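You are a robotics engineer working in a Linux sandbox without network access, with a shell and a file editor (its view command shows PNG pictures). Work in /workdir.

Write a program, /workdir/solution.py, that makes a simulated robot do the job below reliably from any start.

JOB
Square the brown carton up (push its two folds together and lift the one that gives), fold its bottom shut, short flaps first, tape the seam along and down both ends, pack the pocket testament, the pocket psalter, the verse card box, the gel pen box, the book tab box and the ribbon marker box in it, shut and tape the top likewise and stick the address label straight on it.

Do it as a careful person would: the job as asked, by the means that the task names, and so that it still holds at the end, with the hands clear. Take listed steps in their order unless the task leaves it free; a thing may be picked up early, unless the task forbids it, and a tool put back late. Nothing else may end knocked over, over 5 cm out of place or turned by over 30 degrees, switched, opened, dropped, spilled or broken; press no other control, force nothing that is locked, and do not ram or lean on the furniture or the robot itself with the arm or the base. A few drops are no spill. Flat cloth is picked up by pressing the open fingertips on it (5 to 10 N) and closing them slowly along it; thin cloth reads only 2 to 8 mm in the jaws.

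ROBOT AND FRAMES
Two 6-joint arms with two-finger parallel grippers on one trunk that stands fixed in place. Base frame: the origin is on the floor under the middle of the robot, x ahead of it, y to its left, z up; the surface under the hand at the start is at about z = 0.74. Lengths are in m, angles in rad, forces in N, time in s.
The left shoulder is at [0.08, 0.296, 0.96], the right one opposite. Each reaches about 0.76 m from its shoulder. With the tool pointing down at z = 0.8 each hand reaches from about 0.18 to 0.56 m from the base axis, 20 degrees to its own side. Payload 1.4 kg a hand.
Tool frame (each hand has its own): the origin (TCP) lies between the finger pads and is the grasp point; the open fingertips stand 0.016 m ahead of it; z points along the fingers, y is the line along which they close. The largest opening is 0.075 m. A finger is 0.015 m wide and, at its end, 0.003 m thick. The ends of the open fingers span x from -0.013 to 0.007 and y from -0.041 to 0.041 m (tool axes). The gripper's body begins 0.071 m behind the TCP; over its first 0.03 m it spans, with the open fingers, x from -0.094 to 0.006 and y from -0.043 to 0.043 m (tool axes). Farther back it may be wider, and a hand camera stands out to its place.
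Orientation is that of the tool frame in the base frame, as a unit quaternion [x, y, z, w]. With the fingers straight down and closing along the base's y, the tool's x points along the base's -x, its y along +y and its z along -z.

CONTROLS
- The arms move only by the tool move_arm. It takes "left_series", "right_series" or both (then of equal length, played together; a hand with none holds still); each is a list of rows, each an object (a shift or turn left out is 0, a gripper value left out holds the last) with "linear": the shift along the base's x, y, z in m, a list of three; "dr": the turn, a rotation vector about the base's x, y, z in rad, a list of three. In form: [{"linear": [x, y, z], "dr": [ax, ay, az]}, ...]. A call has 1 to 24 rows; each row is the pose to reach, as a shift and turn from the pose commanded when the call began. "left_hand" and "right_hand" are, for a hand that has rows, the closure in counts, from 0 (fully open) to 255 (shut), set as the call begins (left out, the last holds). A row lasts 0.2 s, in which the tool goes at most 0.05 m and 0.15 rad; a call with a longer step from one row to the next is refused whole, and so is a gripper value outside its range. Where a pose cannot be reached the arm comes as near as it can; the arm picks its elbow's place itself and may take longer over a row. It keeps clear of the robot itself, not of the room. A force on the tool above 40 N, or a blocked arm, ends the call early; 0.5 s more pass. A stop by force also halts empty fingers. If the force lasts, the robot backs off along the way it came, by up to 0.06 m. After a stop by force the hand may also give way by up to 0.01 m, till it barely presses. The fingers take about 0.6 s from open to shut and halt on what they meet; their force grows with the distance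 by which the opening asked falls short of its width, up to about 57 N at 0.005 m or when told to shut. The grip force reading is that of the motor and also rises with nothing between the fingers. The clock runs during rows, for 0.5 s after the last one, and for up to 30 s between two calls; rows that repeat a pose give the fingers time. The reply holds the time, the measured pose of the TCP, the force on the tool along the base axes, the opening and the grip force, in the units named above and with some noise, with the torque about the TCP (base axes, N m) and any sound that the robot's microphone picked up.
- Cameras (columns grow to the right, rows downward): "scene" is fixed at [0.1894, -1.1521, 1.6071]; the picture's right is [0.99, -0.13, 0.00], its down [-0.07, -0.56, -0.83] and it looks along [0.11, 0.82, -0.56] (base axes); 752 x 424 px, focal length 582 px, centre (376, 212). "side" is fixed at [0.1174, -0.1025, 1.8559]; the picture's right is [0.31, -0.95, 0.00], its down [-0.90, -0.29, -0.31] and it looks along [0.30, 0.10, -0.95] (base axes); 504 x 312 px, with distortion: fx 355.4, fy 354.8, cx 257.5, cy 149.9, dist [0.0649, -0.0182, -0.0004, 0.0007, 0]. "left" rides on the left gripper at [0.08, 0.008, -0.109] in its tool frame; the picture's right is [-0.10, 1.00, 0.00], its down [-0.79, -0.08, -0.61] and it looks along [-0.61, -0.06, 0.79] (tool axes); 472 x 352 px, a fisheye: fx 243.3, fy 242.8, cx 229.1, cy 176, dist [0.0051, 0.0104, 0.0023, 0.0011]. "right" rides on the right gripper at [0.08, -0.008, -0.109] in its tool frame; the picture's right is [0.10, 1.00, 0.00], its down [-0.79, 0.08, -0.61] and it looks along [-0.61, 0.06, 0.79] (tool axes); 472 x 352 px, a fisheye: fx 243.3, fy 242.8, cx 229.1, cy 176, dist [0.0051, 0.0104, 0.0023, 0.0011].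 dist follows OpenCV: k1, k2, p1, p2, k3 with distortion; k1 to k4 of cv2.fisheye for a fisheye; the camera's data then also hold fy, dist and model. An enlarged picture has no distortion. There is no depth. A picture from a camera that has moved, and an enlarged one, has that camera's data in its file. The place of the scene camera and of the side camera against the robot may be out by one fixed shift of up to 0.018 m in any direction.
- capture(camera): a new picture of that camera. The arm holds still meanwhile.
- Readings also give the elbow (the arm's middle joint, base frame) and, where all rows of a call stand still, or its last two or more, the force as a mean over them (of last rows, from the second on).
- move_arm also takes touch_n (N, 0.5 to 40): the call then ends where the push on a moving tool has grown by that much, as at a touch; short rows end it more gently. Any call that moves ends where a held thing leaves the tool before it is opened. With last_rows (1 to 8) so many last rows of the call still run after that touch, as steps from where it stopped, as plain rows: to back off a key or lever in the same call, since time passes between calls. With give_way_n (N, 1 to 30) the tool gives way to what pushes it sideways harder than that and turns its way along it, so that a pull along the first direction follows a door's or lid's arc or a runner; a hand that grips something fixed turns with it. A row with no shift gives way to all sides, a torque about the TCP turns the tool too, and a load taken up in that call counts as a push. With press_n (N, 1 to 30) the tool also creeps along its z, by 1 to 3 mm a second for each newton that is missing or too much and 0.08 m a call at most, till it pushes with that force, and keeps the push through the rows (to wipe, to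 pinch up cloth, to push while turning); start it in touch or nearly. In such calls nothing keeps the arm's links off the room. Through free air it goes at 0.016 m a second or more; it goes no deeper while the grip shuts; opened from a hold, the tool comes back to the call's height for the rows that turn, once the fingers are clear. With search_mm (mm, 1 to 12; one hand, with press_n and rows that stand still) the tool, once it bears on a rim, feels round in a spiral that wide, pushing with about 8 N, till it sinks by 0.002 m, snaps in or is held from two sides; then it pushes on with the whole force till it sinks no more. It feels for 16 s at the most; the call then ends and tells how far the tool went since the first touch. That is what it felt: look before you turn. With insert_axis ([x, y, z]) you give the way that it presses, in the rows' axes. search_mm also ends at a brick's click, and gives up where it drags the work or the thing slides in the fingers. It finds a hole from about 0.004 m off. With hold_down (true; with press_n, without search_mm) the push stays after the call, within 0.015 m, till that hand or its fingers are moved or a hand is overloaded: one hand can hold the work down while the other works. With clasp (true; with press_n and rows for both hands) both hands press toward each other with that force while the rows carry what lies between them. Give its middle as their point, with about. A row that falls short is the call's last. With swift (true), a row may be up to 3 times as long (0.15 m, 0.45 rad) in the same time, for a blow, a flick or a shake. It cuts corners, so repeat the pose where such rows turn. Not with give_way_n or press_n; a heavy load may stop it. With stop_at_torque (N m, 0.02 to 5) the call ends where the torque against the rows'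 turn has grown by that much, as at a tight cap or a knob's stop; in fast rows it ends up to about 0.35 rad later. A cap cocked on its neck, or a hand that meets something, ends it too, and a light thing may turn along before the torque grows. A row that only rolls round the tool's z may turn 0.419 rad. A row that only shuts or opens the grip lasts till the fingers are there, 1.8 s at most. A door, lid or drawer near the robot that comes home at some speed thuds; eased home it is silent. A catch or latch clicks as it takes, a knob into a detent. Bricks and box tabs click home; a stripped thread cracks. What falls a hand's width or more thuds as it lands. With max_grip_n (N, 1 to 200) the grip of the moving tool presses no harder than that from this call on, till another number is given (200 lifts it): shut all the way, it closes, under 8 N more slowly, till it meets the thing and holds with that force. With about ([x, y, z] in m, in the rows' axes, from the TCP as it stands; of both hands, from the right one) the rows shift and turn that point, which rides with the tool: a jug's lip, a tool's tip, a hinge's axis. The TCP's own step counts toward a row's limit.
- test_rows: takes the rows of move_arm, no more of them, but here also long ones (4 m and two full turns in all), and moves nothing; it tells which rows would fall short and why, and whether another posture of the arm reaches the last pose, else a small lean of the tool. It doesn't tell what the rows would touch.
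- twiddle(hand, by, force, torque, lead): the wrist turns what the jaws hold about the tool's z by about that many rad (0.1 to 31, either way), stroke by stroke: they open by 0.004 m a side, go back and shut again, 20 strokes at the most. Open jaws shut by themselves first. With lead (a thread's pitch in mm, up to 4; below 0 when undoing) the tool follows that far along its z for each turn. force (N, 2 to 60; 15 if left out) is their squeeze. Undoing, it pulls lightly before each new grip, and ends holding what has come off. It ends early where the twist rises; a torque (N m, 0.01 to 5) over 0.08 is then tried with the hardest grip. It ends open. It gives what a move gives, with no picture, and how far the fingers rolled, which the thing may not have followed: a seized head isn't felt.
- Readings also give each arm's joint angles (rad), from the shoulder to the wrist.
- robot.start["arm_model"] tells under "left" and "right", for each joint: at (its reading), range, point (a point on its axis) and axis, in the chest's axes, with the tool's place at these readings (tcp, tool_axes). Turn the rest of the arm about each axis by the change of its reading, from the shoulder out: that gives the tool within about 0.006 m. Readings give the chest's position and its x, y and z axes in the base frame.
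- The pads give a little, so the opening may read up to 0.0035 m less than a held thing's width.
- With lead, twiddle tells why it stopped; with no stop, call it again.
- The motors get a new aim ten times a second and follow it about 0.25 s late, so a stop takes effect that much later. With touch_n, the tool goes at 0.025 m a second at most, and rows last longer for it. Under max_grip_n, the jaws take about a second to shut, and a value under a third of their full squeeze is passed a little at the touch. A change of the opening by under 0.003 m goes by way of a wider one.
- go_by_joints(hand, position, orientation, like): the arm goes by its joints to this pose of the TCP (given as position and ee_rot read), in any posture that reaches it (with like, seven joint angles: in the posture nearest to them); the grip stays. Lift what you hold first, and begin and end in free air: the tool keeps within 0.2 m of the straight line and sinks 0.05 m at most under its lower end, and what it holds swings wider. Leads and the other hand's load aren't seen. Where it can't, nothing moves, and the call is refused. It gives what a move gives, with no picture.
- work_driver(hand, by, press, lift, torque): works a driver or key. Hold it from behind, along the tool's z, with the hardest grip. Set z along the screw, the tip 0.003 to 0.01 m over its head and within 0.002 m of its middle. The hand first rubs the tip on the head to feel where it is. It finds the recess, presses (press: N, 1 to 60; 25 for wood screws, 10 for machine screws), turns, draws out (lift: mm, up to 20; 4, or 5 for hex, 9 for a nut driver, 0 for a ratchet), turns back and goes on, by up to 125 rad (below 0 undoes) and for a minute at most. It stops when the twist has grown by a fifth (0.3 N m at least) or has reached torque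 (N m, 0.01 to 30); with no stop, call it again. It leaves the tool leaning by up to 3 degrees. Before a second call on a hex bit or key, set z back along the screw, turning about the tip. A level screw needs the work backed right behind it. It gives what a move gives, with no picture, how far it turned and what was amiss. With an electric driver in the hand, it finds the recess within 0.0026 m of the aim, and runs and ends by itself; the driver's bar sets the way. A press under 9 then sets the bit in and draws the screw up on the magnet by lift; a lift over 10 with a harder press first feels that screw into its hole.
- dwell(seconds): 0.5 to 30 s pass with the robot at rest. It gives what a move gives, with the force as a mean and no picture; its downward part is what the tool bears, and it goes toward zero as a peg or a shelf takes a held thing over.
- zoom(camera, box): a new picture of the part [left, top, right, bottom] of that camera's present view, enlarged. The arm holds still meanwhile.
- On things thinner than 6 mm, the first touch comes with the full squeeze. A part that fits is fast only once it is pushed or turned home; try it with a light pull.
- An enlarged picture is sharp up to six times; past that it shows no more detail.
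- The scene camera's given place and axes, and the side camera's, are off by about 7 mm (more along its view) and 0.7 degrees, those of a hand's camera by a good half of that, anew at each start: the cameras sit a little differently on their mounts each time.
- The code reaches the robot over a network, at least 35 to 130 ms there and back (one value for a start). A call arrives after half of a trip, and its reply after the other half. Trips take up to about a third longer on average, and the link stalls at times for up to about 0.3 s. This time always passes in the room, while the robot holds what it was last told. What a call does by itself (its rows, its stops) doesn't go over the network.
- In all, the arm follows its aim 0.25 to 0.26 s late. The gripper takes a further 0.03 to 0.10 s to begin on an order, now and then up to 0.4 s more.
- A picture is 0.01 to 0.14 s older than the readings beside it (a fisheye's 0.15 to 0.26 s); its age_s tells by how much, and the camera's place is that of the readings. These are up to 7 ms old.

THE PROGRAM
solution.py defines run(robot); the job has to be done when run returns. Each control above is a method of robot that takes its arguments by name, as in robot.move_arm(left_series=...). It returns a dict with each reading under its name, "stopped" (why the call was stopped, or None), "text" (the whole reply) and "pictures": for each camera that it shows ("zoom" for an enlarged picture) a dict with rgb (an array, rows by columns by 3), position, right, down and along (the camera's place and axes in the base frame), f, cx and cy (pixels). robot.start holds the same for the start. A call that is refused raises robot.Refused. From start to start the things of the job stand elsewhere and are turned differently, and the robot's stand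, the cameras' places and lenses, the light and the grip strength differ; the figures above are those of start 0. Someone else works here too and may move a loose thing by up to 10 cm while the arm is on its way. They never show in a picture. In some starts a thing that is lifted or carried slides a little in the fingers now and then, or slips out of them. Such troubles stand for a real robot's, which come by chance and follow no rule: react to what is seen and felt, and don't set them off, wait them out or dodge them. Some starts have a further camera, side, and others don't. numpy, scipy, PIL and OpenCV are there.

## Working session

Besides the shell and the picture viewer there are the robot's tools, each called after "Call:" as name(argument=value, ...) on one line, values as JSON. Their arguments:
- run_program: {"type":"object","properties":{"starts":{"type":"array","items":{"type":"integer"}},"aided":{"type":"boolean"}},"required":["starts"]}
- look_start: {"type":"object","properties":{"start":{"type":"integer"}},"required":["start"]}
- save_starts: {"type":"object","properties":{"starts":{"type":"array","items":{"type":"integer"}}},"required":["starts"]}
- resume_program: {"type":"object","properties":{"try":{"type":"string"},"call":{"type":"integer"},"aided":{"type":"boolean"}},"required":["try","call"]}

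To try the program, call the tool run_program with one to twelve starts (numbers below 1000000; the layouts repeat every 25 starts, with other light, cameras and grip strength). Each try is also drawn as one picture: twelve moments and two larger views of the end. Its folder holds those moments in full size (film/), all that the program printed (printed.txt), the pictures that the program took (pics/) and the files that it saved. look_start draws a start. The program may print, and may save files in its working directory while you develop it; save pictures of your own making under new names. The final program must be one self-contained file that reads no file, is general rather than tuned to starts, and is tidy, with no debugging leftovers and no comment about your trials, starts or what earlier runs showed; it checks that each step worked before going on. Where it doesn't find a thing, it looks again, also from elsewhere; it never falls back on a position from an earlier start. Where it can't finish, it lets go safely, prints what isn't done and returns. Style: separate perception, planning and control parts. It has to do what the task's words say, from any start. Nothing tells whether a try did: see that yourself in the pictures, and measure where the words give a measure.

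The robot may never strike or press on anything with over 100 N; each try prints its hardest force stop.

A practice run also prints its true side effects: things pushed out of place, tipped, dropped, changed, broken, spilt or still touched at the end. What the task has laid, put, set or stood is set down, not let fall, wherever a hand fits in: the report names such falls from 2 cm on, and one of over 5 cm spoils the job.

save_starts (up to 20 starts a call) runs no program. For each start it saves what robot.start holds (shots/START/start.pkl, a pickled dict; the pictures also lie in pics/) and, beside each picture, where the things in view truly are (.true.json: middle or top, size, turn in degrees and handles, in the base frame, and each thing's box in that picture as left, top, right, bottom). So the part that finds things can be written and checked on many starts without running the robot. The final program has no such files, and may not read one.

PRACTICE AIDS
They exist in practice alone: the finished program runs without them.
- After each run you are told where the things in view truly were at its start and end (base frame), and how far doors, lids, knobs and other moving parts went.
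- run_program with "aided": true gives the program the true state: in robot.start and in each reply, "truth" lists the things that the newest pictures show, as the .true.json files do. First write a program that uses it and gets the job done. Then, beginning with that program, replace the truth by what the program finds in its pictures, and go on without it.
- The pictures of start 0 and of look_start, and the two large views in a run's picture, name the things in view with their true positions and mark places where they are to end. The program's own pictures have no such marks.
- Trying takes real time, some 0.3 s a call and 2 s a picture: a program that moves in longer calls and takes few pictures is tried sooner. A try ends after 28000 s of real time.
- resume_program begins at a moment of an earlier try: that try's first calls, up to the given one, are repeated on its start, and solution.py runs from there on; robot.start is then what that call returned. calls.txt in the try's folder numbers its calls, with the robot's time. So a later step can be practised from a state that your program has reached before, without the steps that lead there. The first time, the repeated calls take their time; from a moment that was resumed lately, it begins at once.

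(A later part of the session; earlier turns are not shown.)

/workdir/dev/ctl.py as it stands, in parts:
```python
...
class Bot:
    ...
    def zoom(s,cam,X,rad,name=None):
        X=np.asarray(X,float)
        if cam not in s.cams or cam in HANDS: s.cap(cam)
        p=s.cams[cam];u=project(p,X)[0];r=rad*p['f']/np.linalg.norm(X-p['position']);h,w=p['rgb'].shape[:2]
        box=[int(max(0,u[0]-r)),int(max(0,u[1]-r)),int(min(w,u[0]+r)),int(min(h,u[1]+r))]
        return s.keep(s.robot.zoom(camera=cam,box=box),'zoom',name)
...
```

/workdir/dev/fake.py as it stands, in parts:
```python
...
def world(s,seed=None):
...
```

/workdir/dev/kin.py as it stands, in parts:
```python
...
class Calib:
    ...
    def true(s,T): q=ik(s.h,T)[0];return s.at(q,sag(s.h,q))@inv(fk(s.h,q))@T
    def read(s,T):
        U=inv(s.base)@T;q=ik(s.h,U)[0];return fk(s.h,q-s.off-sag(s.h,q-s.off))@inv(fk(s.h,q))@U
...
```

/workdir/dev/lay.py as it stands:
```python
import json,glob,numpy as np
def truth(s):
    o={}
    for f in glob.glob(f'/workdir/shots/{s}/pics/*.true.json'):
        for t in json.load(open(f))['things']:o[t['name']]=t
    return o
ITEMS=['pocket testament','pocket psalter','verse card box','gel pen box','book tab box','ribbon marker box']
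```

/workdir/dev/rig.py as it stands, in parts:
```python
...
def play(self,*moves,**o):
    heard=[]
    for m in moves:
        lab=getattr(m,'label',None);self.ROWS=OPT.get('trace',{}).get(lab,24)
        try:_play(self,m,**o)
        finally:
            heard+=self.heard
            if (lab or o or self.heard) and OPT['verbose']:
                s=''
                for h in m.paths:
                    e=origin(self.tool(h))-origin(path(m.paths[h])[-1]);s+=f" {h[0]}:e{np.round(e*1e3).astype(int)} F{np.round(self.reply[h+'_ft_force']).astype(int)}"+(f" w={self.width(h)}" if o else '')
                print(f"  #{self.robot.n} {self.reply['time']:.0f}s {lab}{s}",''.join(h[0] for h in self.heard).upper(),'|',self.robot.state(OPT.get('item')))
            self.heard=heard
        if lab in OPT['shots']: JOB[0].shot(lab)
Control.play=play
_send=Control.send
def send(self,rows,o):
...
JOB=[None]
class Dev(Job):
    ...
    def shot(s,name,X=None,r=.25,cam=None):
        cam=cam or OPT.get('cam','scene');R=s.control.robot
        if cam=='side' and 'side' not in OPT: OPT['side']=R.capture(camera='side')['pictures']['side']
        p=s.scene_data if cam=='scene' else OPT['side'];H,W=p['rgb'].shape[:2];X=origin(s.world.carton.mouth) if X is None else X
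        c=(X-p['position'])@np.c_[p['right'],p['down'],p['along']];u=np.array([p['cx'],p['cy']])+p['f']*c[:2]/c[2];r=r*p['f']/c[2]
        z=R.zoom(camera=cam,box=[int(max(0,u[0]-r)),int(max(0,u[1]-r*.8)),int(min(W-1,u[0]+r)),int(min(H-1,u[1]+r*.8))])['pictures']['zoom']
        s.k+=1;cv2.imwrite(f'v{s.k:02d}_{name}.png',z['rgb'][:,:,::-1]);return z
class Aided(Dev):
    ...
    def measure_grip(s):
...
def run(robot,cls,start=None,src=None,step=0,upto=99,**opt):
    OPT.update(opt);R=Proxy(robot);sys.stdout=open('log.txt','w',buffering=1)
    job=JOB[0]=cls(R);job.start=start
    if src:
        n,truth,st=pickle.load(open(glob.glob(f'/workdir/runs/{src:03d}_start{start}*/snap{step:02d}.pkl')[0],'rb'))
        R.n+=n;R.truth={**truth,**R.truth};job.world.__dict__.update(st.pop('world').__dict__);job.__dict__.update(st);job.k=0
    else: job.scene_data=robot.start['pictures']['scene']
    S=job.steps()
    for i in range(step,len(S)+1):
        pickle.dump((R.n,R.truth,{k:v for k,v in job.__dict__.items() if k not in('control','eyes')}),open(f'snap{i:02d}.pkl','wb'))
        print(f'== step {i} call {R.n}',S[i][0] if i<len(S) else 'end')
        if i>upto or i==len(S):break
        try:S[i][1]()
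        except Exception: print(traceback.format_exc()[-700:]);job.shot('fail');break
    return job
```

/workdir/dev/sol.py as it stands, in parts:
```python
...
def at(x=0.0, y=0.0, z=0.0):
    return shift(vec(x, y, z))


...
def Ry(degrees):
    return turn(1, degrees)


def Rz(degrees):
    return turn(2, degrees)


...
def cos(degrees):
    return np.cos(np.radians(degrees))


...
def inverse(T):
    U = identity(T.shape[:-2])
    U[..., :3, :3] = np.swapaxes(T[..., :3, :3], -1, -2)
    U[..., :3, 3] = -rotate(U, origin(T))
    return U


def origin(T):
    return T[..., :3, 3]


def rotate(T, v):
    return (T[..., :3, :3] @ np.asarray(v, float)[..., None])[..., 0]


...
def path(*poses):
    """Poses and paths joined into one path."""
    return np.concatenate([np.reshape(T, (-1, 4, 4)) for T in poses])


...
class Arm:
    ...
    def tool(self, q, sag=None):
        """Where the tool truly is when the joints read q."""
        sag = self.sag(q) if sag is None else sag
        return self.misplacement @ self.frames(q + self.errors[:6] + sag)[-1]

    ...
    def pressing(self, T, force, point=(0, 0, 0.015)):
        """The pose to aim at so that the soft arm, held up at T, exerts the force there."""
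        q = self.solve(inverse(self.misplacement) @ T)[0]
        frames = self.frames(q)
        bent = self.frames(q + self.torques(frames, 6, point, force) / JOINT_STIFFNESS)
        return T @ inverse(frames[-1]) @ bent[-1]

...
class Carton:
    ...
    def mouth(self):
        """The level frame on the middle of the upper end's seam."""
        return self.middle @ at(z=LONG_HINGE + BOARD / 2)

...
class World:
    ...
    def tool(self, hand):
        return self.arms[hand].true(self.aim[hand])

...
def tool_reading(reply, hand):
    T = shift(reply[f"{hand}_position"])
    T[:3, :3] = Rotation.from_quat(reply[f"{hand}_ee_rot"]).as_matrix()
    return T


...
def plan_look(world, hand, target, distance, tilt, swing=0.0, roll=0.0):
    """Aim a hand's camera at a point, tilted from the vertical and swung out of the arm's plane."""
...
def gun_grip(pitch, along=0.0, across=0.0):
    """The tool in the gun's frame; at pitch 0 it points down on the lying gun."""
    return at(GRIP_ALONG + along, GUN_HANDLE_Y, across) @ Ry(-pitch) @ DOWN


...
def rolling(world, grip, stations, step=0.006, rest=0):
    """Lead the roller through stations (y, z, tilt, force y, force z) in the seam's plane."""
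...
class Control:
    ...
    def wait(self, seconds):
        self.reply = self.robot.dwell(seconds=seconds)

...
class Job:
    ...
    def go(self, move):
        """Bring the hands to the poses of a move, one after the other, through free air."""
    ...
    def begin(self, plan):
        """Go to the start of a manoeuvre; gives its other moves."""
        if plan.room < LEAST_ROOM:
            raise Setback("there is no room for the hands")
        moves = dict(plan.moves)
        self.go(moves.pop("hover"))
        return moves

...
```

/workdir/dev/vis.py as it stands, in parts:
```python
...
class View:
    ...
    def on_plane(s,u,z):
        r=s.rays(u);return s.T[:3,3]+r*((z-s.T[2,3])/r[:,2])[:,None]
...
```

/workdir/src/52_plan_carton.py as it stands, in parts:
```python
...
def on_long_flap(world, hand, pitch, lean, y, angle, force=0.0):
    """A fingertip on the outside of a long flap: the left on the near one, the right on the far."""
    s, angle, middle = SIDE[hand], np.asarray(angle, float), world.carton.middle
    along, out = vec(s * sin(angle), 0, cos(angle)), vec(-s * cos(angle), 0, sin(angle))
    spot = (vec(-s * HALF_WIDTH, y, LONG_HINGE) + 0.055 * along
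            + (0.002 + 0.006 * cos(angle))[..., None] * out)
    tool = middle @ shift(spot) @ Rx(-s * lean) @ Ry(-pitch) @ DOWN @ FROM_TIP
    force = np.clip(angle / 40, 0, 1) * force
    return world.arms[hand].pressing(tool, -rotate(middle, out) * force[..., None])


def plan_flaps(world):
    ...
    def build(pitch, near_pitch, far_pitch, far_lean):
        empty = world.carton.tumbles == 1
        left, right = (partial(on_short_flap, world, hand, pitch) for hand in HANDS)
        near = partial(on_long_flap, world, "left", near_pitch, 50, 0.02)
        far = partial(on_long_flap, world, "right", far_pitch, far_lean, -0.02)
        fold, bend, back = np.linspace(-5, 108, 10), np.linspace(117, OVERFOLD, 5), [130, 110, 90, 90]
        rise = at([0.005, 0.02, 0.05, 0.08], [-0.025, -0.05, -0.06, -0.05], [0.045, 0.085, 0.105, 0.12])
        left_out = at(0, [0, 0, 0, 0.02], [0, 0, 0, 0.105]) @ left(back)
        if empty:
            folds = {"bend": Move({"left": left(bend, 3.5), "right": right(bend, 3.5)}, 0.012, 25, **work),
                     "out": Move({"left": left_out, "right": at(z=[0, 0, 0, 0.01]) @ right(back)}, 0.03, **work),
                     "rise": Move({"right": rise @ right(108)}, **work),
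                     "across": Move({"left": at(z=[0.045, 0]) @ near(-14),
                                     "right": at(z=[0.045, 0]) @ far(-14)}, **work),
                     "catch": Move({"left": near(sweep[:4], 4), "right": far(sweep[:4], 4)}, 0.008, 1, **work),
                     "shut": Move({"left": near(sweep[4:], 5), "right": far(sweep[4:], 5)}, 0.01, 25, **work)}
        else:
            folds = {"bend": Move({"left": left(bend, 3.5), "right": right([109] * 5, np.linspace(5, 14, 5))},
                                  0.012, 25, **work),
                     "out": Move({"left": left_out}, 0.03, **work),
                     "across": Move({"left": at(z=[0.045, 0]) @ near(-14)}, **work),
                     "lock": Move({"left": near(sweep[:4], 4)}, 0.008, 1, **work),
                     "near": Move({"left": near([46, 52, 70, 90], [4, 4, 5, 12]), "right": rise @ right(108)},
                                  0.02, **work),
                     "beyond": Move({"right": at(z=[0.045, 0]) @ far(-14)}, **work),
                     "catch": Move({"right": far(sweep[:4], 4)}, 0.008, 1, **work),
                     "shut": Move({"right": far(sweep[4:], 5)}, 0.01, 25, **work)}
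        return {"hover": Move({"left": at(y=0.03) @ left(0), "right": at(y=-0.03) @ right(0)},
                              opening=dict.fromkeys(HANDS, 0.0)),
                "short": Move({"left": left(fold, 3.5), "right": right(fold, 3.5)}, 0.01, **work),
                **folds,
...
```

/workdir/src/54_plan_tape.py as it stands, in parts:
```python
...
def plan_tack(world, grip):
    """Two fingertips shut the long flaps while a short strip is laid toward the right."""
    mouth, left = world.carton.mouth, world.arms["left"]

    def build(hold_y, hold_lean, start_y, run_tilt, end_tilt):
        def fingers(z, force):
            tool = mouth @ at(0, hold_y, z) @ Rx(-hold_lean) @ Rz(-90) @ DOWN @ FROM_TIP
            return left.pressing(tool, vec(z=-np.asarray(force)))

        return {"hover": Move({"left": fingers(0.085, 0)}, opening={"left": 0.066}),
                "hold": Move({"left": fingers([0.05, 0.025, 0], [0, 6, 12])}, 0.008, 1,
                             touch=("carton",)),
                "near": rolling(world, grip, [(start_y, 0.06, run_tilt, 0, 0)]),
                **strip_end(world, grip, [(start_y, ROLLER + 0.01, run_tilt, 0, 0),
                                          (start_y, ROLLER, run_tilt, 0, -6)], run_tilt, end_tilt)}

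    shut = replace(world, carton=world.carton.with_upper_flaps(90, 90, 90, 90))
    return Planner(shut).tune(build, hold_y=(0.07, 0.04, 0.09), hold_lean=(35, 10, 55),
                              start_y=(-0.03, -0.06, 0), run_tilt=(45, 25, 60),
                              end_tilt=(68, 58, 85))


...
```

Call:
resume_program(try="045_start10", call=54, aided=true)

```text
start 10: the program ran to its end; ended at 312 s after 68 calls; force stops 0; side effects: kit gun is still touched; picture: runs/049_start10/film.png
truly, at the start (base frame, m): brown carton middle [0.387, -0.009, 0.742], turned -100.0 degrees; pocket testament middle [0.304, 0.186, 0.752], turned -78.0 degrees; brown carton inside top [0.343, -0.001, 0.818], turned -100.0 degrees; pocket psalter middle [0.255, 0.299, 0.749], turned 80.0 degrees; verse card box middle [0.423, 0.167, 0.752], turned -91.0 degrees; gel pen box middle [0.547, 0.259, 0.751], turned -179.0 degrees; book tab box middle [0.431, 0.303, 0.75], turned -149.0 degrees; ribbon marker box middle [0.648, 0.311, 0.75], turned -68.0 degrees; address label middle [0.446, -0.493, 0.815], turned -92.0 degrees; brown carton back bottom flap middle [0.274, -0.142, 0.751], turned to 0.0 degrees (shut 90.0, open 0.0); brown carton front bottom flap middle [0.3, 0.006, 0.742], turned to 0.0 degrees (shut 90.0, open 0.0); brown carton left bottom flap middle [0.309, 0.04, 0.748], turned to 0.0 degrees (shut 90.0, open 0.0); brown carton right bottom flap middle [0.272, -0.177, 0.744], turned to -0.0 degrees (shut 90.0, open 0.0); brown carton back wall middle [0.362, -0.157, 0.751], turned to 178.0 degrees (shut 90.0, open 0.0); brown carton left wall middle [0.393, 0.026, 0.748], turned to 2.0 degrees (shut 90.0, open 0.0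); brown carton right wall middle [0.356, -0.192, 0.744], turned to 2.0 degrees (shut 90.0, open 0.0)
truly, at the end (base frame, m): brown carton middle [0.324, -0.046, 0.866], turned -97.0 degrees; pocket testament middle [0.304, 0.186, 0.752], turned -78.0 degrees; brown carton inside top [0.4, -0.056, 0.911], turned -97.0 degrees; pocket psalter middle [0.255, 0.299, 0.749], turned 80.0 degrees; verse card box middle [0.423, 0.167, 0.752], turned -91.0 degrees; gel pen box middle [0.547, 0.259, 0.751], turned -179.0 degrees; book tab box middle [0.431, 0.303, 0.75], turned -149.0 degrees; ribbon marker box middle [0.648, 0.311, 0.75], turned -68.0 degrees; address label middle [0.446, -0.493, 0.815], turned -92.0 degrees; red tape gun middle [0.339, -0.544, 1.297], turned -41.0 degrees; brown carton front bottom flap middle [0.361, -0.051, 0.917], turned to 90.3 degrees (shut 90.0, open 0.0); brown carton left bottom flap middle [0.411, 0.02, 0.913], turned to 90.0 degrees (shut 90.0, open 0.0); brown carton left wall middle [0.414, 0.058, 0.866], turned to 91.9 degrees (shut 90.0, open 0.0); brown carton back bottom flap middle [0.439, -0.055, 0.917], turned to 90.1 degrees (shut 90.0, open 0.0); brown carton right bottom flap middle [0.39, -0.126, 0.913], turned to 90.0 degrees (shut 90.0, open 0.0); brown carton back wall middle [0.477, -0.06, 0.866], turned to 88.1 degrees (shut 90.0, open 0.0)
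truly, parts that move: brown carton back bottom flap turns from 90 (shut) to 0 (open) degrees: 0 at the start, 0 to 90.3 on the way, 90.1 at the end; brown carton front bottom flap turns from 90 (shut) to 0 (open) degrees: 0 at the start, 0 to 90.3 on the way, 90.3 at the end; brown carton left bottom flap turns from 90 (shut) to 0 (open) degrees: 0 at the start, 0 to 150.7 on the way, 90 at the end; brown carton right bottom flap turns from 90 (shut) to 0 (open) degrees: -0 at the start, -0 to 151.7 on the way, 90 at the end; brown carton back wall turns from 90 (shut) to 0 (open) degrees: 178 at the start, 87.6 to 178 on the way, 88.1 at the end; brown carton left wall turns from 90 (shut) to 0 (open) degrees: 2 at the start, 2 to 92.4 on the way, 91.9 at the end; brown carton right wall turns from 90 (shut) to 0 (open) degrees: 2 at the start, 2 to 92.4 on the way, 91.9 at the end; brown carton left top flap turns from 90 (shut) to 0 (open) degrees: 1.1 at the start, 1 to 1.1 on the way, 1 at the end
```

```bash
cd /workdir; tools/log | grep -v take_gun; tools/v 4 400
```

```text
== step 3 call 54 fold the bottom
 plan flaps 1.15 0.0s pitch=12 near_pitch=25 far_pitch=5 far_lean=50 
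 #57 149s flaps.short l:e[2 -5 6] F[0 -1 5] r:e[2 4 4] F[1 -1 6] | carton[0.321,-0.06,0.866] y-91.0 t90 lb=111 lw=88 rb=109
 #59 156s flaps.bend l:e[4 -12 5] F[-3 0 0] r:e[3 9 3] F[-1 1 2] | carton[0.321,-0.06,0.866] y-91.0 t90 lb=151 lw=88 rb=152
 #60 159s flaps.out l:e[2 3 1] F[0 -1 -3] r:e[2 -1 -1] F[0 1 -3] | carton[0.321,-0.06,0.866] y-91.0 t90 lb=89 lw=88 rb=90
 #61 160s flaps.rise r:e[1 -2 3] F[-8 0 -4] | carton[0.321,-0.06,0.866] y-91.0 t90 lb=89 lw=88 rb=90
 #62 162s flaps.across l:e[-2 2 1] F[-1 1 3] r:e[0 -2 -1] F[9 0 2] | carton[0.321,-0.06,0.866] y-91.0 t90 lb=89 lw=88 rb=90
 #63 165s flaps.catch l:e[-21 -7 2] F[-13 4 4] r:e[26 -1 4] F[12 -2 4] | carton[0.319,-0.056,0.866] y-99.0 t90 bb=21 fb=29 lb=89 lw=92 rb=90
 #65 172s flaps.shut l:e[-2 -14 20] F[-3 1 7] r:e[4 6 10] F[1 0 6] | carton[0.319,-0.056,0.866] y-99.0 t90 bb=89 fb=88 lb=90 lw=92 rb=90
 #66 176s flaps.free l:e[-1 1 -1] F[1 1 -3] r:e[0 1 1] F[-8 0 -3] | carton[0.319,-0.055,0.866] y-99.0 t90 bb=51 fb=50 lb=89 lw=92 rb=90
 carton [0.395 -0.067] -9.0 off [-3. -4.] -8 carton[0.319,-0.055,0.866] y-99.0 t90 bb=51 fb=50 lb=89 lw=92 rb=90
== step 4 call 72 take the tape gun
 #78 200s None r:e[1 1 -2] F[0 0 1] w=0.0219 | carton[0.319,-0.055,0.866] y-99.0 t90 fb=50 lb=89 lw=92 gun[0.426,-0.351,0.769] y0.0 t0
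 #81 210s None r:e[-6 0 -19] F[-4 0 -2] w=0.0215 | carton[0.319,-0.055,0.866] y-99.0 t90 fb=50 lb=89 lw=92 rb=90 gun[0.528,-0.355,0.887] y-3.0 t68
 grip [146.312 0.007 -0.009 0.001] [-0.1 0.9 -0.1 -0.1 2.5 0.7 -0.9 0.9]
== step 5 call 83 tack the seam
 plan tack 1.12 0.0s hold_y=0.07 hold_lean=35 start_y=-0.03 run_tilt=45 end_tilt=68 
 #85 219s tack.hold l:e[4 -13 17] F[1 2 22] | carton[0.319,-0.055,0.866] y-98.0 t90 bb=90 fb=90 lb=90 lw=92 rb=90 gun[0.516,-0.35,0.931] y0.0 t71
 #90 235s tack.lay r:e[5 -14 10] F[3 -15 12] RRRR | carton[0.321,-0.052,0.866] y-98.0 t90 bb=90 fb=90 lb=90 lw=92 rb=90 gun[0.354,-0.304,1.004] y82.0 t92
 #92 239s tack.cut r:e[-1 -11 -14] F[-2 -2 -8] RS | carton[0.323,-0.046,0.866] y-97.0 t90 bb=90 fb=90 lb=90 lw=92 rb=90 gun[0.355,-0.214,1.019] y98.0 t97
 #93 241s tack.off r:e[-2 -7 -8] F[-1 3 -7] | carton[0.323,-0.046,0.866] y-97.0 t90 bb=90 fb=90 lb=90 lw=92 rb=90 gun[0.343,-0.281,1.086] y95.0 t96
 #95 242s tack.hover l:e[2 1 0] F[-7 4 -3] | carton[0.323,-0.046,0.866] y-97.0 t90 bb=90 fb=90 lb=90 lw=92 rb=90 gun[0.343,-0.281,1.086] y95.0 t96
 carton [0.399 -0.055] -7.0 off [4. 12.] 2 carton[0.323,-0.046,0.866] y-97.0 t90 bb=90 fb=90 lb=90 lw=92 rb=90 gun[0.339,-0.544,1.296] y-41.0 t64
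== step 6 call 101 tape the seam
 grip [156.228 0.008 -0.008 0. ] [0.2 0.3 -0.1 -0.2 1.7 0.8 -0.8 0.4]
 plan strip 0.91 3.6s hold_y=0.075 hold_yaw=-56.6 hold_lean=72 start_tilt=23.7 run_tilt=45 end_tilt=67.4 
 #104 262s strip.hold l:e[23 -18 45] F[-1 0 14] | carton[0.326,-0.046,0.866] y-97.0 t90 bb=90 fb=90 lb=90 lw=92 rb=90 gun[0.339,-0.544,1.297] y-41.0 t64
 #106 271s strip.near r:e[-8 -8 -17] F[-1 0 0] | carton[0.326,-0.046,0.866] y-97.0 t90 bb=90 fb=90 lb=90 lw=92 rb=90 gun[0.411,0.078,1.023] y84.0 t90
 #107 273s strip.set r:e[-4 10 -8] F[2 9 -1] | carton[0.326,-0.046,0.866] y-97.0 t90 bb=90 fb=90 lb=90 lw=92 rb=90 gun[0.409,0.066,1.023] y83.0 t90
 #112 295s strip.lay r:e[3 -8 -5] F[0 0 -1] RRRRRR | carton[0.326,-0.046,0.866] y-97.0 t90 bb=90 fb=90 lb=90 lw=92 rb=90 gun[0.367,-0.289,0.969] y85.0 t90
 #114 299s strip.cut r:e[-4 -14 -19] F[-2 -3 -8] S | carton[0.326,-0.046,0.866] y-97.0 t90 bb=90 fb=90 lb=90 lw=92 rb=90 gun[0.381,-0.212,1.016] y82.0 t89
 #115 301s strip.off r:e[-1 -5 -11] F[-2 2 -8] | carton[0.326,-0.046,0.866] y-97.0 t90 bb=90 fb=90 lb=90 lw=92 rb=90 gun[0.373,-0.273,1.084] y83.0 t89
 #116 302s strip.hover l:e[1 1 -2] F[0 0 -4] | carton[0.324,-0.046,0.866] y-97.0 t90 bb=90 fb=90 lb=90 lw=92 rb=90 gun[0.374,-0.273,1.084] y83.0 t89
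 carton [0.4 -0.055] -7.0 off [1. 0.] 0 carton[0.324,-0.046,0.866] y-97.0 t90 bb=90 fb=90 lb=90 lw=92 rb=90 gun[0.339,-0.544,1.297] y-41.0 t64
== step 7 call 122 put the tape gun back
```

View /workdir/view/a.png

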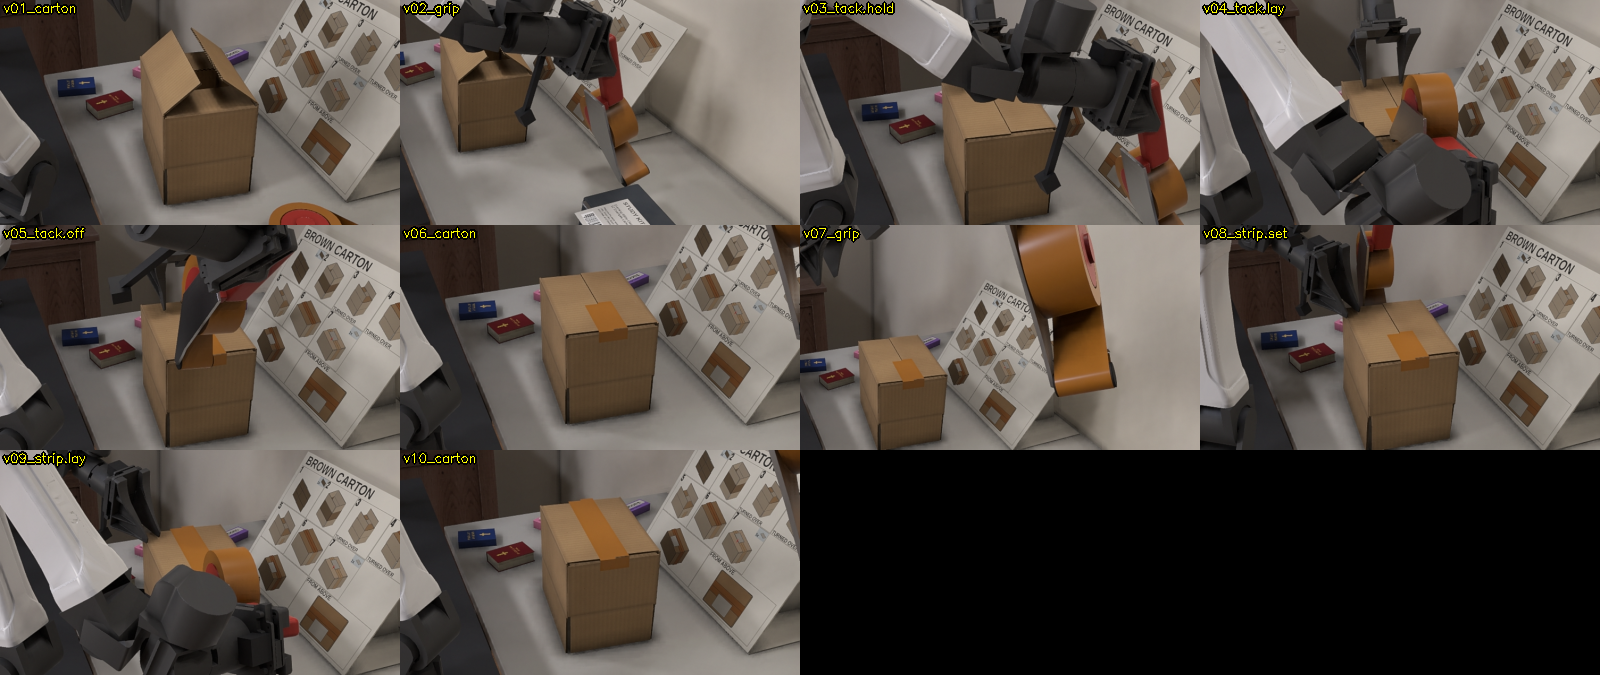

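```bash
cd /workdir; python3 - <<'EOF'
p='src/54_plan_tape.py';s=open(p).read()
s=s.replace('end_tilt=(68, 58, 85)','end_tilt=(52, 48, 58)')
open(p,'w').write(s)
p='src/52_plan_carton.py';s=open(p).read()
s=s.replace('''    force = np.clip(angle / 40, 0, 1) * force
    return world.arms[hand].pressing(tool, -rotate(middle, out) * force[..., None])''','''    push = -(out + 0.6 * along * cos(angle)[..., None]) * (np.clip(angle / 25, 0, 1) * force)[..., None]
    return world.arms[hand].pressing(tool, rotate(middle, push))''')
s=s.replace('sweep[:4], 4)','sweep[:4], 8)').replace('sweep[4:], 5)','sweep[4:], 8)').replace('[4, 4, 5, 12]','[8, 8, 8, 16]')
s=s.replace('near_pitch, 50, 0.02)','near_pitch, 50, 0.014)').replace('far_lean, -0.02)','far_lean, -0.014)')
open(p,'w').write(s)
p='dev/rig.py';s=open(p).read()
s=s.replace("        if lab in OPT['shots']: JOB[0].shot(lab)\n","        if lab in OPT['shots']: JOB[0].shot(lab)\n        if lab in OPT.get('side_shots',()): JOB[0].shot(lab,cam='side')\n")
s=s.replace("        if i>upto or i==len(S):break\n","        if i>upto or i==len(S):\n            if OPT.get('end'):job.shot('end',cam=OPT['end'])\n            break\n")
open(p,'w').write(s)
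EOF
tools/sol "rig.Aided,10,49,5,8,trace={'tack.lay':6},side_shots=('strip.set','strip.hover'),end='side'"; tools/dry
```

```text
 plan tack 1.12 0.0s hold_y=0.07 hold_lean=35 start_y=-0.03 run_tilt=45 end_tilt=52
 plan strip 0.96 0.5s hold_y=0.0743 hold_yaw=-52.5 hold_lean=72 start_tilt=19.9 run_tilt=49.5 end_tilt=50.7
 plan put_gun 3.13 0.0s pitch=20 rear=62 slide=0
 plan tumble 1.23 0.6s x=0.38 y=-0.019 yaw=-1.54 height=-0.00539 left_dip=24.3 right_dip=28.4 left_cone=35.9 right_cone=32.1 cone_gain=6.79
```

Call:
resume_program(try="049_start10", call=83, aided=true)

```text
start 10: the program ran to its end; ended at 378 s after 68 calls; force stops 0; side effects: none; picture: runs/050_start10/film.png
truly, at the start (base frame, m): brown carton middle [0.387, -0.009, 0.742], turned -100.0 degrees; pocket testament middle [0.304, 0.186, 0.752], turned -78.0 degrees; brown carton inside top [0.343, -0.001, 0.818], turned -100.0 degrees; pocket psalter middle [0.255, 0.299, 0.749], turned 80.0 degrees; verse card box middle [0.423, 0.167, 0.752], turned -91.0 degrees; gel pen box middle [0.547, 0.259, 0.751], turned -179.0 degrees; book tab box middle [0.431, 0.303, 0.75], turned -149.0 degrees; ribbon marker box middle [0.648, 0.311, 0.75], turned -68.0 degrees; address label middle [0.446, -0.493, 0.815], turned -92.0 degrees; brown carton back bottom flap middle [0.274, -0.142, 0.751], turned to 0.0 degrees (shut 90.0, open 0.0); brown carton front bottom flap middle [0.3, 0.006, 0.742], turned to 0.0 degrees (shut 90.0, open 0.0); brown carton left bottom flap middle [0.309, 0.04, 0.748], turned to 0.0 degrees (shut 90.0, open 0.0); brown carton right bottom flap middle [0.272, -0.177, 0.744], turned to -0.0 degrees (shut 90.0, open 0.0); brown carton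 back wall middle [0.362, -0.157, 0.751], turned to 178.0 degrees (shut 90.0, open 0.0); brown carton left wall middle [0.393, 0.026, 0.748], turned to 2.0 degrees (shut 90.0, open 0.0); brown carton right wall middle [0.356, -0.192, 0.744], turned to 2.0 degrees (shut 90.0, open 0.0)
truly, at the end (base frame, m): brown carton middle [0.376, -0.023, 0.895], turned -91.0 degrees; pocket testament middle [0.304, 0.186, 0.752], turned -78.0 degrees; pocket psalter middle [0.255, 0.299, 0.749], turned 80.0 degrees; verse card box middle [0.423, 0.167, 0.752], turned -91.0 degrees; gel pen box middle [0.547, 0.259, 0.751], turned -179.0 degrees; book tab box middle [0.431, 0.303, 0.75], turned -149.0 degrees; ribbon marker box middle [0.648, 0.311, 0.75], turned -68.0 degrees; address label middle [0.446, -0.493, 0.815], turned -92.0 degrees; brown carton front top flap middle [0.287, -0.022, 0.896], turned to -1.3 degrees (shut 90.0, open 0.0); brown carton left top flap middle [0.293, 0.092, 0.818], turned to 1.0 degrees (shut 90.0, open 0.0); brown carton right top flap middle [0.289, -0.131, 0.819], turned to -0.0 degrees (shut 90.0, open 0.0); brown carton left wall middle [0.378, 0.091, 0.819], turned to 91.6 degrees (shut 90.0, open 0.0); brown carton right wall middle [0.374, -0.133, 0.818], turned to 91.6 degrees (shut 90.0, open 0.0); brown carton front bottom flap middle [0.426, -0.024, 0.857], turned to 90.3 degrees (shut 90.0, open 0.0); brown carton right bottom flap middle [0.421, -0.096, 0.82], turned to 90.0 degrees (shut 90.0, open 0.0); brown carton left bottom flap middle [0.424, 0.052, 0.817], turned to 90.0 degrees (shut 90.0, open 0.0)
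truly, parts that move: brown carton back bottom flap turns from 90 (shut) to 0 (open) degrees: 0 at the start, 0 to 90.4 on the way, 90 at the end; brown carton front bottom flap turns from 90 (shut) to 0 (open) degrees: 0 at the start, 0 to 90.4 on the way, 90.3 at the end; brown carton left bottom flap turns from 90 (shut) to 0 (open) degrees: 0 at the start, 0 to 150.7 on the way, 90 at the end; brown carton right bottom flap turns from 90 (shut) to 0 (open) degrees: -0 at the start, -0 to 151.7 on the way, 90 at the end; brown carton back wall turns from 90 (shut) to 0 (open) degrees: 178 at the start, 87.6 to 178 on the way, 88.4 at the end; brown carton left wall turns from 90 (shut) to 0 (open) degrees: 2 at the start, 2 to 92.4 on the way, 91.6 at the end; brown carton right wall turns from 90 (shut) to 0 (open) degrees: 2 at the start, 2 to 92.4 on the way, 91.6 at the end; brown carton left top flap turns from 90 (shut) to 0 (open) degrees: 1.1 at the start, 1 to 1.1 on the way, 1 at the end
```

```bash
cd /workdir; W=220 tools/log | sed 's/ [bflr][bw]=[89][0-9]//g'; tools/v 4 400
```

```text
== step 5 call 83 tack the seam
 plan tack 1.12 0.0s hold_y=0.07 hold_lean=35 start_y=-0.03 run_tilt=45 end_tilt=52 
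 #85 219s tack.hold l:e[4 -13 17] F[-2 3 19] | carton[0.318,-0.055,0.866] y-98.0 t90 gun[0.516,-0.35,0.931] y0.0 t71
 . r:e[-5 -4 -19] F[2 -1 -1] carton[0.318,-0.055,0.866] y-98.0 t90 gun[0.378,-0.16,1.081] y82.0 t89
 . r:e[-1 3 -1] F[3 -2 3] R carton[0.318,-0.055,0.866] y-98.0 t90 gun[0.376,-0.158,1.067] y82.0 t90
 . r:e[2 4 6] F[0 3 -3] RR carton[0.318,-0.055,0.866] y-98.0 t90 gun[0.372,-0.178,1.066] y83.0 t90
 . r:e[1 4 4] F[-2 4 -3] RRR carton[0.318,-0.055,0.866] y-98.0 t90 gun[0.368,-0.212,1.066] y83.0 t90
 . r:e[-2 -6 -9] F[1 1 -1] RRRR carton[0.319,-0.055,0.866] y-98.0 t90 gun[0.362,-0.253,1.055] y82.0 t90
 . r:e[1 -8 -6] F[0 -1 1] RRRR carton[0.319,-0.055,0.866] y-98.0 t90 gun[0.356,-0.263,1.049] y83.0 t90
 . r:e[12 -15 16] F[-4 -14 14] RRRR carton[0.319,-0.055,0.866] y-98.0 t90 gun[0.371,-0.27,1.046] y79.0 t85
 . r:e[15 -16 26] F[-3 -15 18] RRRR carton[0.32,-0.055,0.866] y-98.0 t90 gun[0.376,-0.27,1.044] y78.0 t85
 #94 236s tack.lay r:e[15 -16 26] F[-3 -15 18] RRRR | carton[0.32,-0.055,0.866] y-98.0 t90 gun[0.376,-0.27,1.044] y78.0 t85
 #95 238s tack.cut r:e[18 -15 27] F[-2 -6 4] | carton[0.321,-0.055,0.866] y-98.0 t90 gun[0.402,-0.219,1.07] y68.0 t80
 #96 240s tack.off r:e[0 -6 -8] F[-2 4 -8] | carton[0.32,-0.055,0.866] y-98.0 t90 gun[0.358,-0.28,1.086] y84.0 t91
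 #97 242s tack.hover l:e[-1 2 0] F[1 -1 0] | carton[0.319,-0.055,0.866] y-98.0 t90 gun[0.358,-0.281,1.086] y84.0 t91
 #99 248s None r:e[1 -1 -29] F[1 1 -1] S | carton[0.319,-0.055,0.866] y-98.0 t90 gun[0.348,-0.551,1.296] y-41.0 t57
 carton [0.395 -0.066] -8.0 off [0. 1.] 1 carton[0.319,-0.055,0.866] y-98.0 t90 gun[0.348,-0.551,1.296] y-41.0 t57
== step 6 call 103 tape the seam
 grip [148.943 0.006 -0.009 -0. ] [-0.3 -0.3 -0.1 -0. -0.3 0.6 -0.9 -0.4]
 plan strip 0.93 3.6s hold_y=0.075 hold_yaw=-53.1 hold_lean=72 start_tilt=20.1 run_tilt=44.7 end_tilt=52 
 #106 262s strip.hold l:e[23 -20 48] F[-3 1 13] | carton[0.322,-0.056,0.866] y-98.0 t90 gun[0.347,-0.551,1.296] y-41.0 t57
 #108 270s strip.near r:e[-8 -7 -16] F[2 1 -2] | carton[0.322,-0.056,0.866] y-98.0 t90 gun[0.411,0.077,1.023] y82.0 t90
 #109 273s strip.set r:e[-5 10 -7] F[2 8 -2] | carton[0.322,-0.056,0.866] y-98.0 t90 gun[0.408,0.062,1.023] y81.0 t89
 #115 293s strip.lay r:e[3 -9 -5] F[-2 0 -3] RRRRRR | carton[0.329,-0.049,0.866] y-96.0 t90 gun[0.362,-0.262,1.002] y83.0 t89
 #116 295s strip.cut r:e[-3 -11 -13] F[2 -5 -4] S | carton[0.329,-0.049,0.866] y-96.0 t90 gun[0.373,-0.217,1.019] y82.0 t89
 #117 297s strip.off r:e[-1 -7 -9] F[1 1 -3] | carton[0.329,-0.049,0.866] y-96.0 t90 gun[0.365,-0.282,1.085] y81.0 t89
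 #118 298s strip.hover l:e[0 2 -2] F[-2 1 -2] | carton[0.324,-0.048,0.866] y-96.0 t90 gun[0.365,-0.282,1.085] y81.0 t89
 carton [0.4 -0.056] -6.0 off [5. 10.] 2 carton[0.324,-0.048,0.866] y-96.0 t90 gun[0.349,-0.551,1.298] y-42.0 t57
== step 7 call 125 put the tape gun back
 grip [149.045 0.006 -0.01 0.001] [0.3 0.4 -0.1 -0.2 1.3 0.6 -1. 0.5]
 plan put_gun 3.06 0.0s pitch=20 rear=62 slide=0 
 #128 317s put_gun.land r:e[-2 0 -6] F[-4 0 0] | carton[0.324,-0.048,0.866] y-96.0 t90 gun[0.53,-0.353,0.883] y-2.0 t63
 #129 318s None r:e[-2 -1 -6] F[-2 2 1] w=0.0223 | carton[0.324,-0.048,0.866] y-96.0 t90 gun[0.53,-0.353,0.883] y-2.0 t63
 #131 327s put_gun.swivel r:e[14 -2 7] F[-4 -1 16] | carton[0.324,-0.048,0.866] y-96.0 t90 gun[0.449,-0.354,0.773] y1.0 t6
 #132 328s None r:e[3 1 1] F[1 -2 2] w=0.0501 | carton[0.324,-0.048,0.866] y-96.0 t90 gun[0.448,-0.358,0.769] y1.0 t0
 #133 329s put_gun.free r:e[2 1 -1] F[0 0 -3] | carton[0.324,-0.048,0.866] y-96.0 t90 gun[0.448,-0.358,0.769] y1.0 t0
== step 8 call 133 lay it down
 plan tumble 1.23 0.6s x=0.38 y=-0.019 yaw=-1.54 height=-0.00539 left_dip=24.3 right_dip=28.4 left_cone=35.9 right_cone=32.1 cone_gain=6.79 
 #137 346s tumble.near l:e[-3 0 0] F[-3 1 4] r:e[-1 1 1] F[0 -2 3] | carton[0.324,-0.048,0.866] y-96.0 t90
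 #138 348s tumble.clasp l:e[9 7 -2] F[2 12 3] r:e[4 -4 -1] F[-1 -13 2] | carton[0.327,-0.049,0.866] y-97.0 t90
 #140 355s tumble.turn l:e[-4 10 -12] F[-5 7 2] r:e[-2 -6 -7] F[-6 -8 1] | carton[0.376,-0.016,0.904] y-90.0 t176
 #141 357s tumble.land l:e[-2 7 2] F[-5 15 10] r:e[-6 -7 -3] F[-7 -14 7] | carton[0.376,-0.023,0.895] y-91.0 t180
 #142 358s tumble.free l:e[-1 0 0] F[0 -1 -3] r:e[1 0 -1] F[-1 2 -1] | carton[0.376,-0.023,0.895] y-91.0 t180
 carton [0.376 -0.023] -1.0 off [-4. -4.] 1 carton[0.376,-0.023,0.895] y-91.0 t180
== step 9 call 150 stand it upright
```

View /workdir/view/a.png

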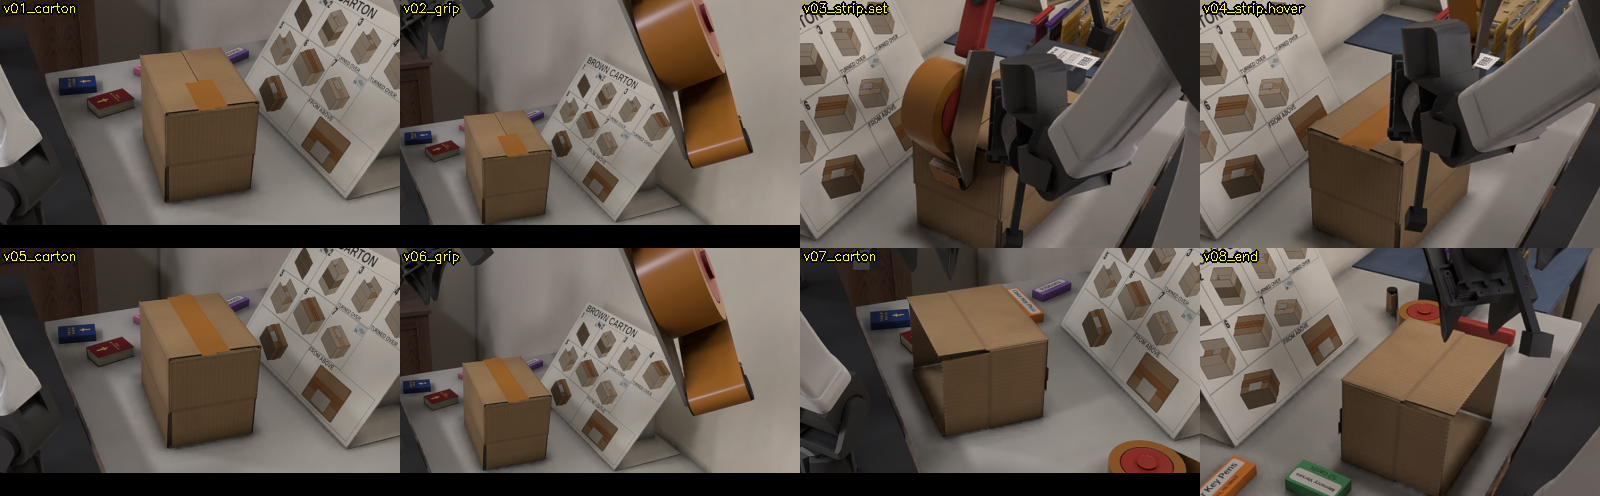

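```bash
cd /workdir; cat > solution.py <<'EOF'
import sys; sys.path.insert(0,'/workdir/dev')
import rig,pickle
from sol import *
def run(robot):
    j=rig.run(robot,rig.Aided,10,50,6,5);w=j.world;j.measure_grip();g=gun_grip(*j.held);R=j.control.robot
    j.go(rolling(w,g,[(0.06,0.03,30,0,0)]));G=w.carton.mouth@at(0,.06,.03)@Ry(90)@Rz(30)
    j.begin(plan_look(w,'left',origin(G@at(-.05,.02)),.2,80,25));j.control.wait(.5)
    p=R.capture(camera='left')['pictures']['left'];z=R.zoom(camera='left',box=[130,0,330,190])['pictures']['zoom']
    cv2.imwrite('v10.png',p['rgb'][:,:,::-1]);cv2.imwrite('v11.png',z['rgb'][:,:,::-1]);j.shot('s',origin(G@at(-.05,.02)),.14,'side');j.shot('s',origin(G@at(-.05,.02)),.14)
    pickle.dump((p,z,w,j.control.tool('right')@inverse(g),j.control.reply),open('g.pkl','wb'))
EOF
```

```text
(no output)
```

Call:
resume_program(try="050_start10", call=103, aided=true)

```text
start 10: the program ran to its end; ended at 268 s after 11 calls; force stops 0; side effects: kit gun is still touched; picture: runs/051_start10/film.png
truly, at the start (base frame, m): brown carton middle [0.387, -0.009, 0.742], turned -100.0 degrees; pocket testament middle [0.304, 0.186, 0.752], turned -78.0 degrees; brown carton inside top [0.343, -0.001, 0.818], turned -100.0 degrees; pocket psalter middle [0.255, 0.299, 0.749], turned 80.0 degrees; verse card box middle [0.423, 0.167, 0.752], turned -91.0 degrees; gel pen box middle [0.547, 0.259, 0.751], turned -179.0 degrees; book tab box middle [0.431, 0.303, 0.75], turned -149.0 degrees; ribbon marker box middle [0.648, 0.311, 0.75], turned -68.0 degrees; address label middle [0.446, -0.493, 0.815], turned -92.0 degrees; brown carton back bottom flap middle [0.274, -0.142, 0.751], turned to 0.0 degrees (shut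 90.0, open 0.0); brown carton front bottom flap middle [0.3, 0.006, 0.742], turned to 0.0 degrees (shut 90.0, open 0.0); brown carton left bottom flap middle [0.309, 0.04, 0.748], turned to 0.0 degrees (shut 90.0, open 0.0); brown carton right bottom flap middle [0.272, -0.177, 0.744], turned to -0.0 degrees (shut 90.0, open 0.0); brown carton back wall middle [0.362, -0.157, 0.751], turned to 178.0 degrees (shut 90.0, open 0.0); brown carton left wall middle [0.393, 0.026, 0.748], turned to 2.0 degrees (shut 90.0, open 0.0); brown carton right wall middle [0.356, -0.192, 0.744], turned to 2.0 degrees (shut 90.0, open 0.0)
truly, at the end (base frame, m): brown carton middle [0.319, -0.055, 0.866], turned -98.0 degrees; pocket testament middle [0.304, 0.186, 0.752], turned -78.0 degrees; brown carton inside top [0.395, -0.066, 0.911], turned -98.0 degrees; pocket psalter middle [0.255, 0.299, 0.749], turned 80.0 degrees; verse card box middle [0.423, 0.167, 0.752], turned -91.0 degrees; gel pen box middle [0.547, 0.259, 0.751], turned -179.0 degrees; book tab box middle [0.431, 0.303, 0.75], turned -149.0 degrees; ribbon marker box middle [0.648, 0.311, 0.75], turned -68.0 degrees; address label middle [0.446, -0.493, 0.815], turned -92.0 degrees; red tape gun middle [0.396, -0.032, 1.097], turned 82.0 degrees; brown carton front bottom flap middle [0.357, -0.06, 0.917], turned to 90.4 degrees (shut 90.0, open 0.0); brown carton left bottom flap middle [0.407, 0.009, 0.912], turned to 91.2 degrees (shut 90.0, open 0.0); brown carton back bottom flap middle [0.434, -0.067, 0.917], turned to 90.4 degrees (shut 90.0, open 0.0); brown carton right bottom flap middle [0.385, -0.136, 0.911], turned to 92.6 degrees (shut 90.0, open 0.0); brown carton left wall middle [0.411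, 0.047, 0.866], turned to 91.6 degrees (shut 90.0, open 0.0); brown carton back wall middle [0.472, -0.072, 0.866], turned to 88.4 degrees (shut 90.0, open 0.0)
truly, parts that move: brown carton back bottom flap turns from 90 (shut) to 0 (open) degrees: 0 at the start, 0 to 90.4 on the way, 90.4 at the end; brown carton front bottom flap turns from 90 (shut) to 0 (open) degrees: 0 at the start, 0 to 90.4 on the way, 90.4 at the end; brown carton left bottom flap turns from 90 (shut) to 0 (open) degrees: 0 at the start, 0 to 91.2 on the way, 91.2 at the end; brown carton right bottom flap turns from 90 (shut) to 0 (open) degrees: -0 at the start, -0 to 93.1 on the way, 92.6 at the end; brown carton back wall turns from 90 (shut) to 0 (open) degrees: 178 at the start, 87.9 to 178 on the way, 88.4 at the end; brown carton left wall turns from 90 (shut) to 0 (open) degrees: 2 at the start, 2 to 92.1 on the way, 91.6 at the end; brown carton right wall turns from 90 (shut) to 0 (open) degrees: 2 at the start, 2 to 92.1 on the way, 91.6 at the end; brown carton left top flap turns from 90 (shut) to 0 (open) degrees: 1.1 at the start, 1.1 to 1.1 on the way, 1.1 at the end
```

```bash
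cd /workdir; tools/log | tail -3; tools/v 2 640 'v{02,03,10,11}*'
```

```text
== step 6 call 103 tape the seam
 grip [148.943 0.006 -0.009 -0. ] [-0.4 -0.3 -0.1 -0. -0.3 0.6 -0.9 -0.5]
```

View /workdir/view/a.png

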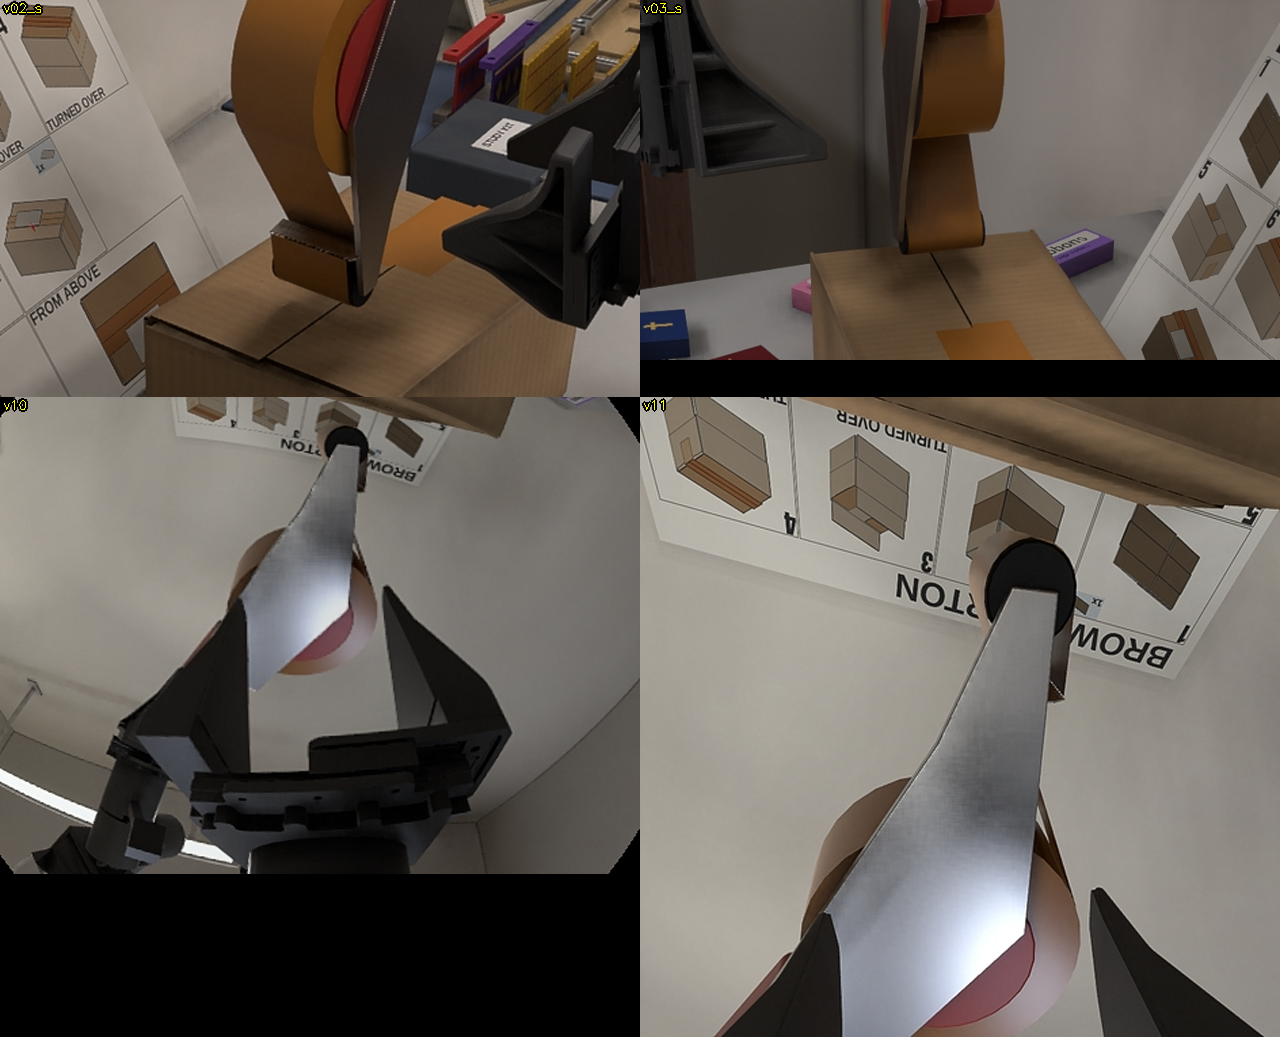

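```bash
cd /workdir; cat > /tmp/t.py <<'EOF'
from fake import *
import vis
p,z,w,G,r=pickle.load(open('runs/051_start10/g.pkl','rb'))
print({k:(v.shape if k=='rgb' else v) for k,v in z.items()});print({k:(v.shape if k=='rgb' else v) for k,v in p.items()})
a=w.arms['left'];Tr=tool_reading(r,'left')
for pic,pts in((z,[(391,191),(346,191),(436,191),(373,191),(417,193),(302,341),(186,515),(385,535),(423,300)]),(p,[(346,48),(243,200),(350,208),(257,293),(376,203),(300,278)])):
    v=vis.View(pic);v.T=inverse(G)@a.true(Tr)@inverse(Tr)@v.T0@a.camera_twist
    print((v.on_plane(np.array(pts)*pic['rgb'].shape[1]/640,-.028)[:,:2]*1e3).round().tolist(),v.T[:3,3])
EOF
tools/py /tmp/t.py; grep -n "def cam" -A4 dev/kin.py
```

```text
{'position': array([ 0.198, -0.025,  0.938]), 'right': array([ 0.01 ,  0.956, -0.292]), 'down': array([-0.597,  0.24 ,  0.765]), 'along': array([0.802, 0.167, 0.574]), 'f': 441.3, 'cx': 233.4, 'cy': 430.7, 'age_s': 0.201, 'rgb': (472, 472, 3)}
{'position': array([ 0.198, -0.025,  0.938]), 'right': array([ 0.01 ,  0.956, -0.292]), 'down': array([-0.597,  0.24 ,  0.765]), 'along': array([0.802, 0.167, 0.574]), 'f': 243.3, 'cx': 229.1, 'cy': 176.0, 'fy': 242.8, 'dist': array([0.005, 0.01 , 0.002, 0.001]), 'model': 'fisheye', 'age_s': 0.208, 'rgb': (352, 472, 3)}
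[[2.0, -1.0], [-5.0, -9.0], [10.0, 8.0], [-1.0, -4.0], [6.0, 5.0], [-39.0, 7.0], [-108.0, 17.0], [-69.0, 74.0], [-9.0, 25.0]] [-0.007 -0.031 -0.205]
[[2.0, -0.0], [-106.0, 18.0], [-66.0, 73.0], [-168.0, 76.0], [-52.0, 83.0], [-134.0, 91.0]] [-0.007 -0.031 -0.205]
```

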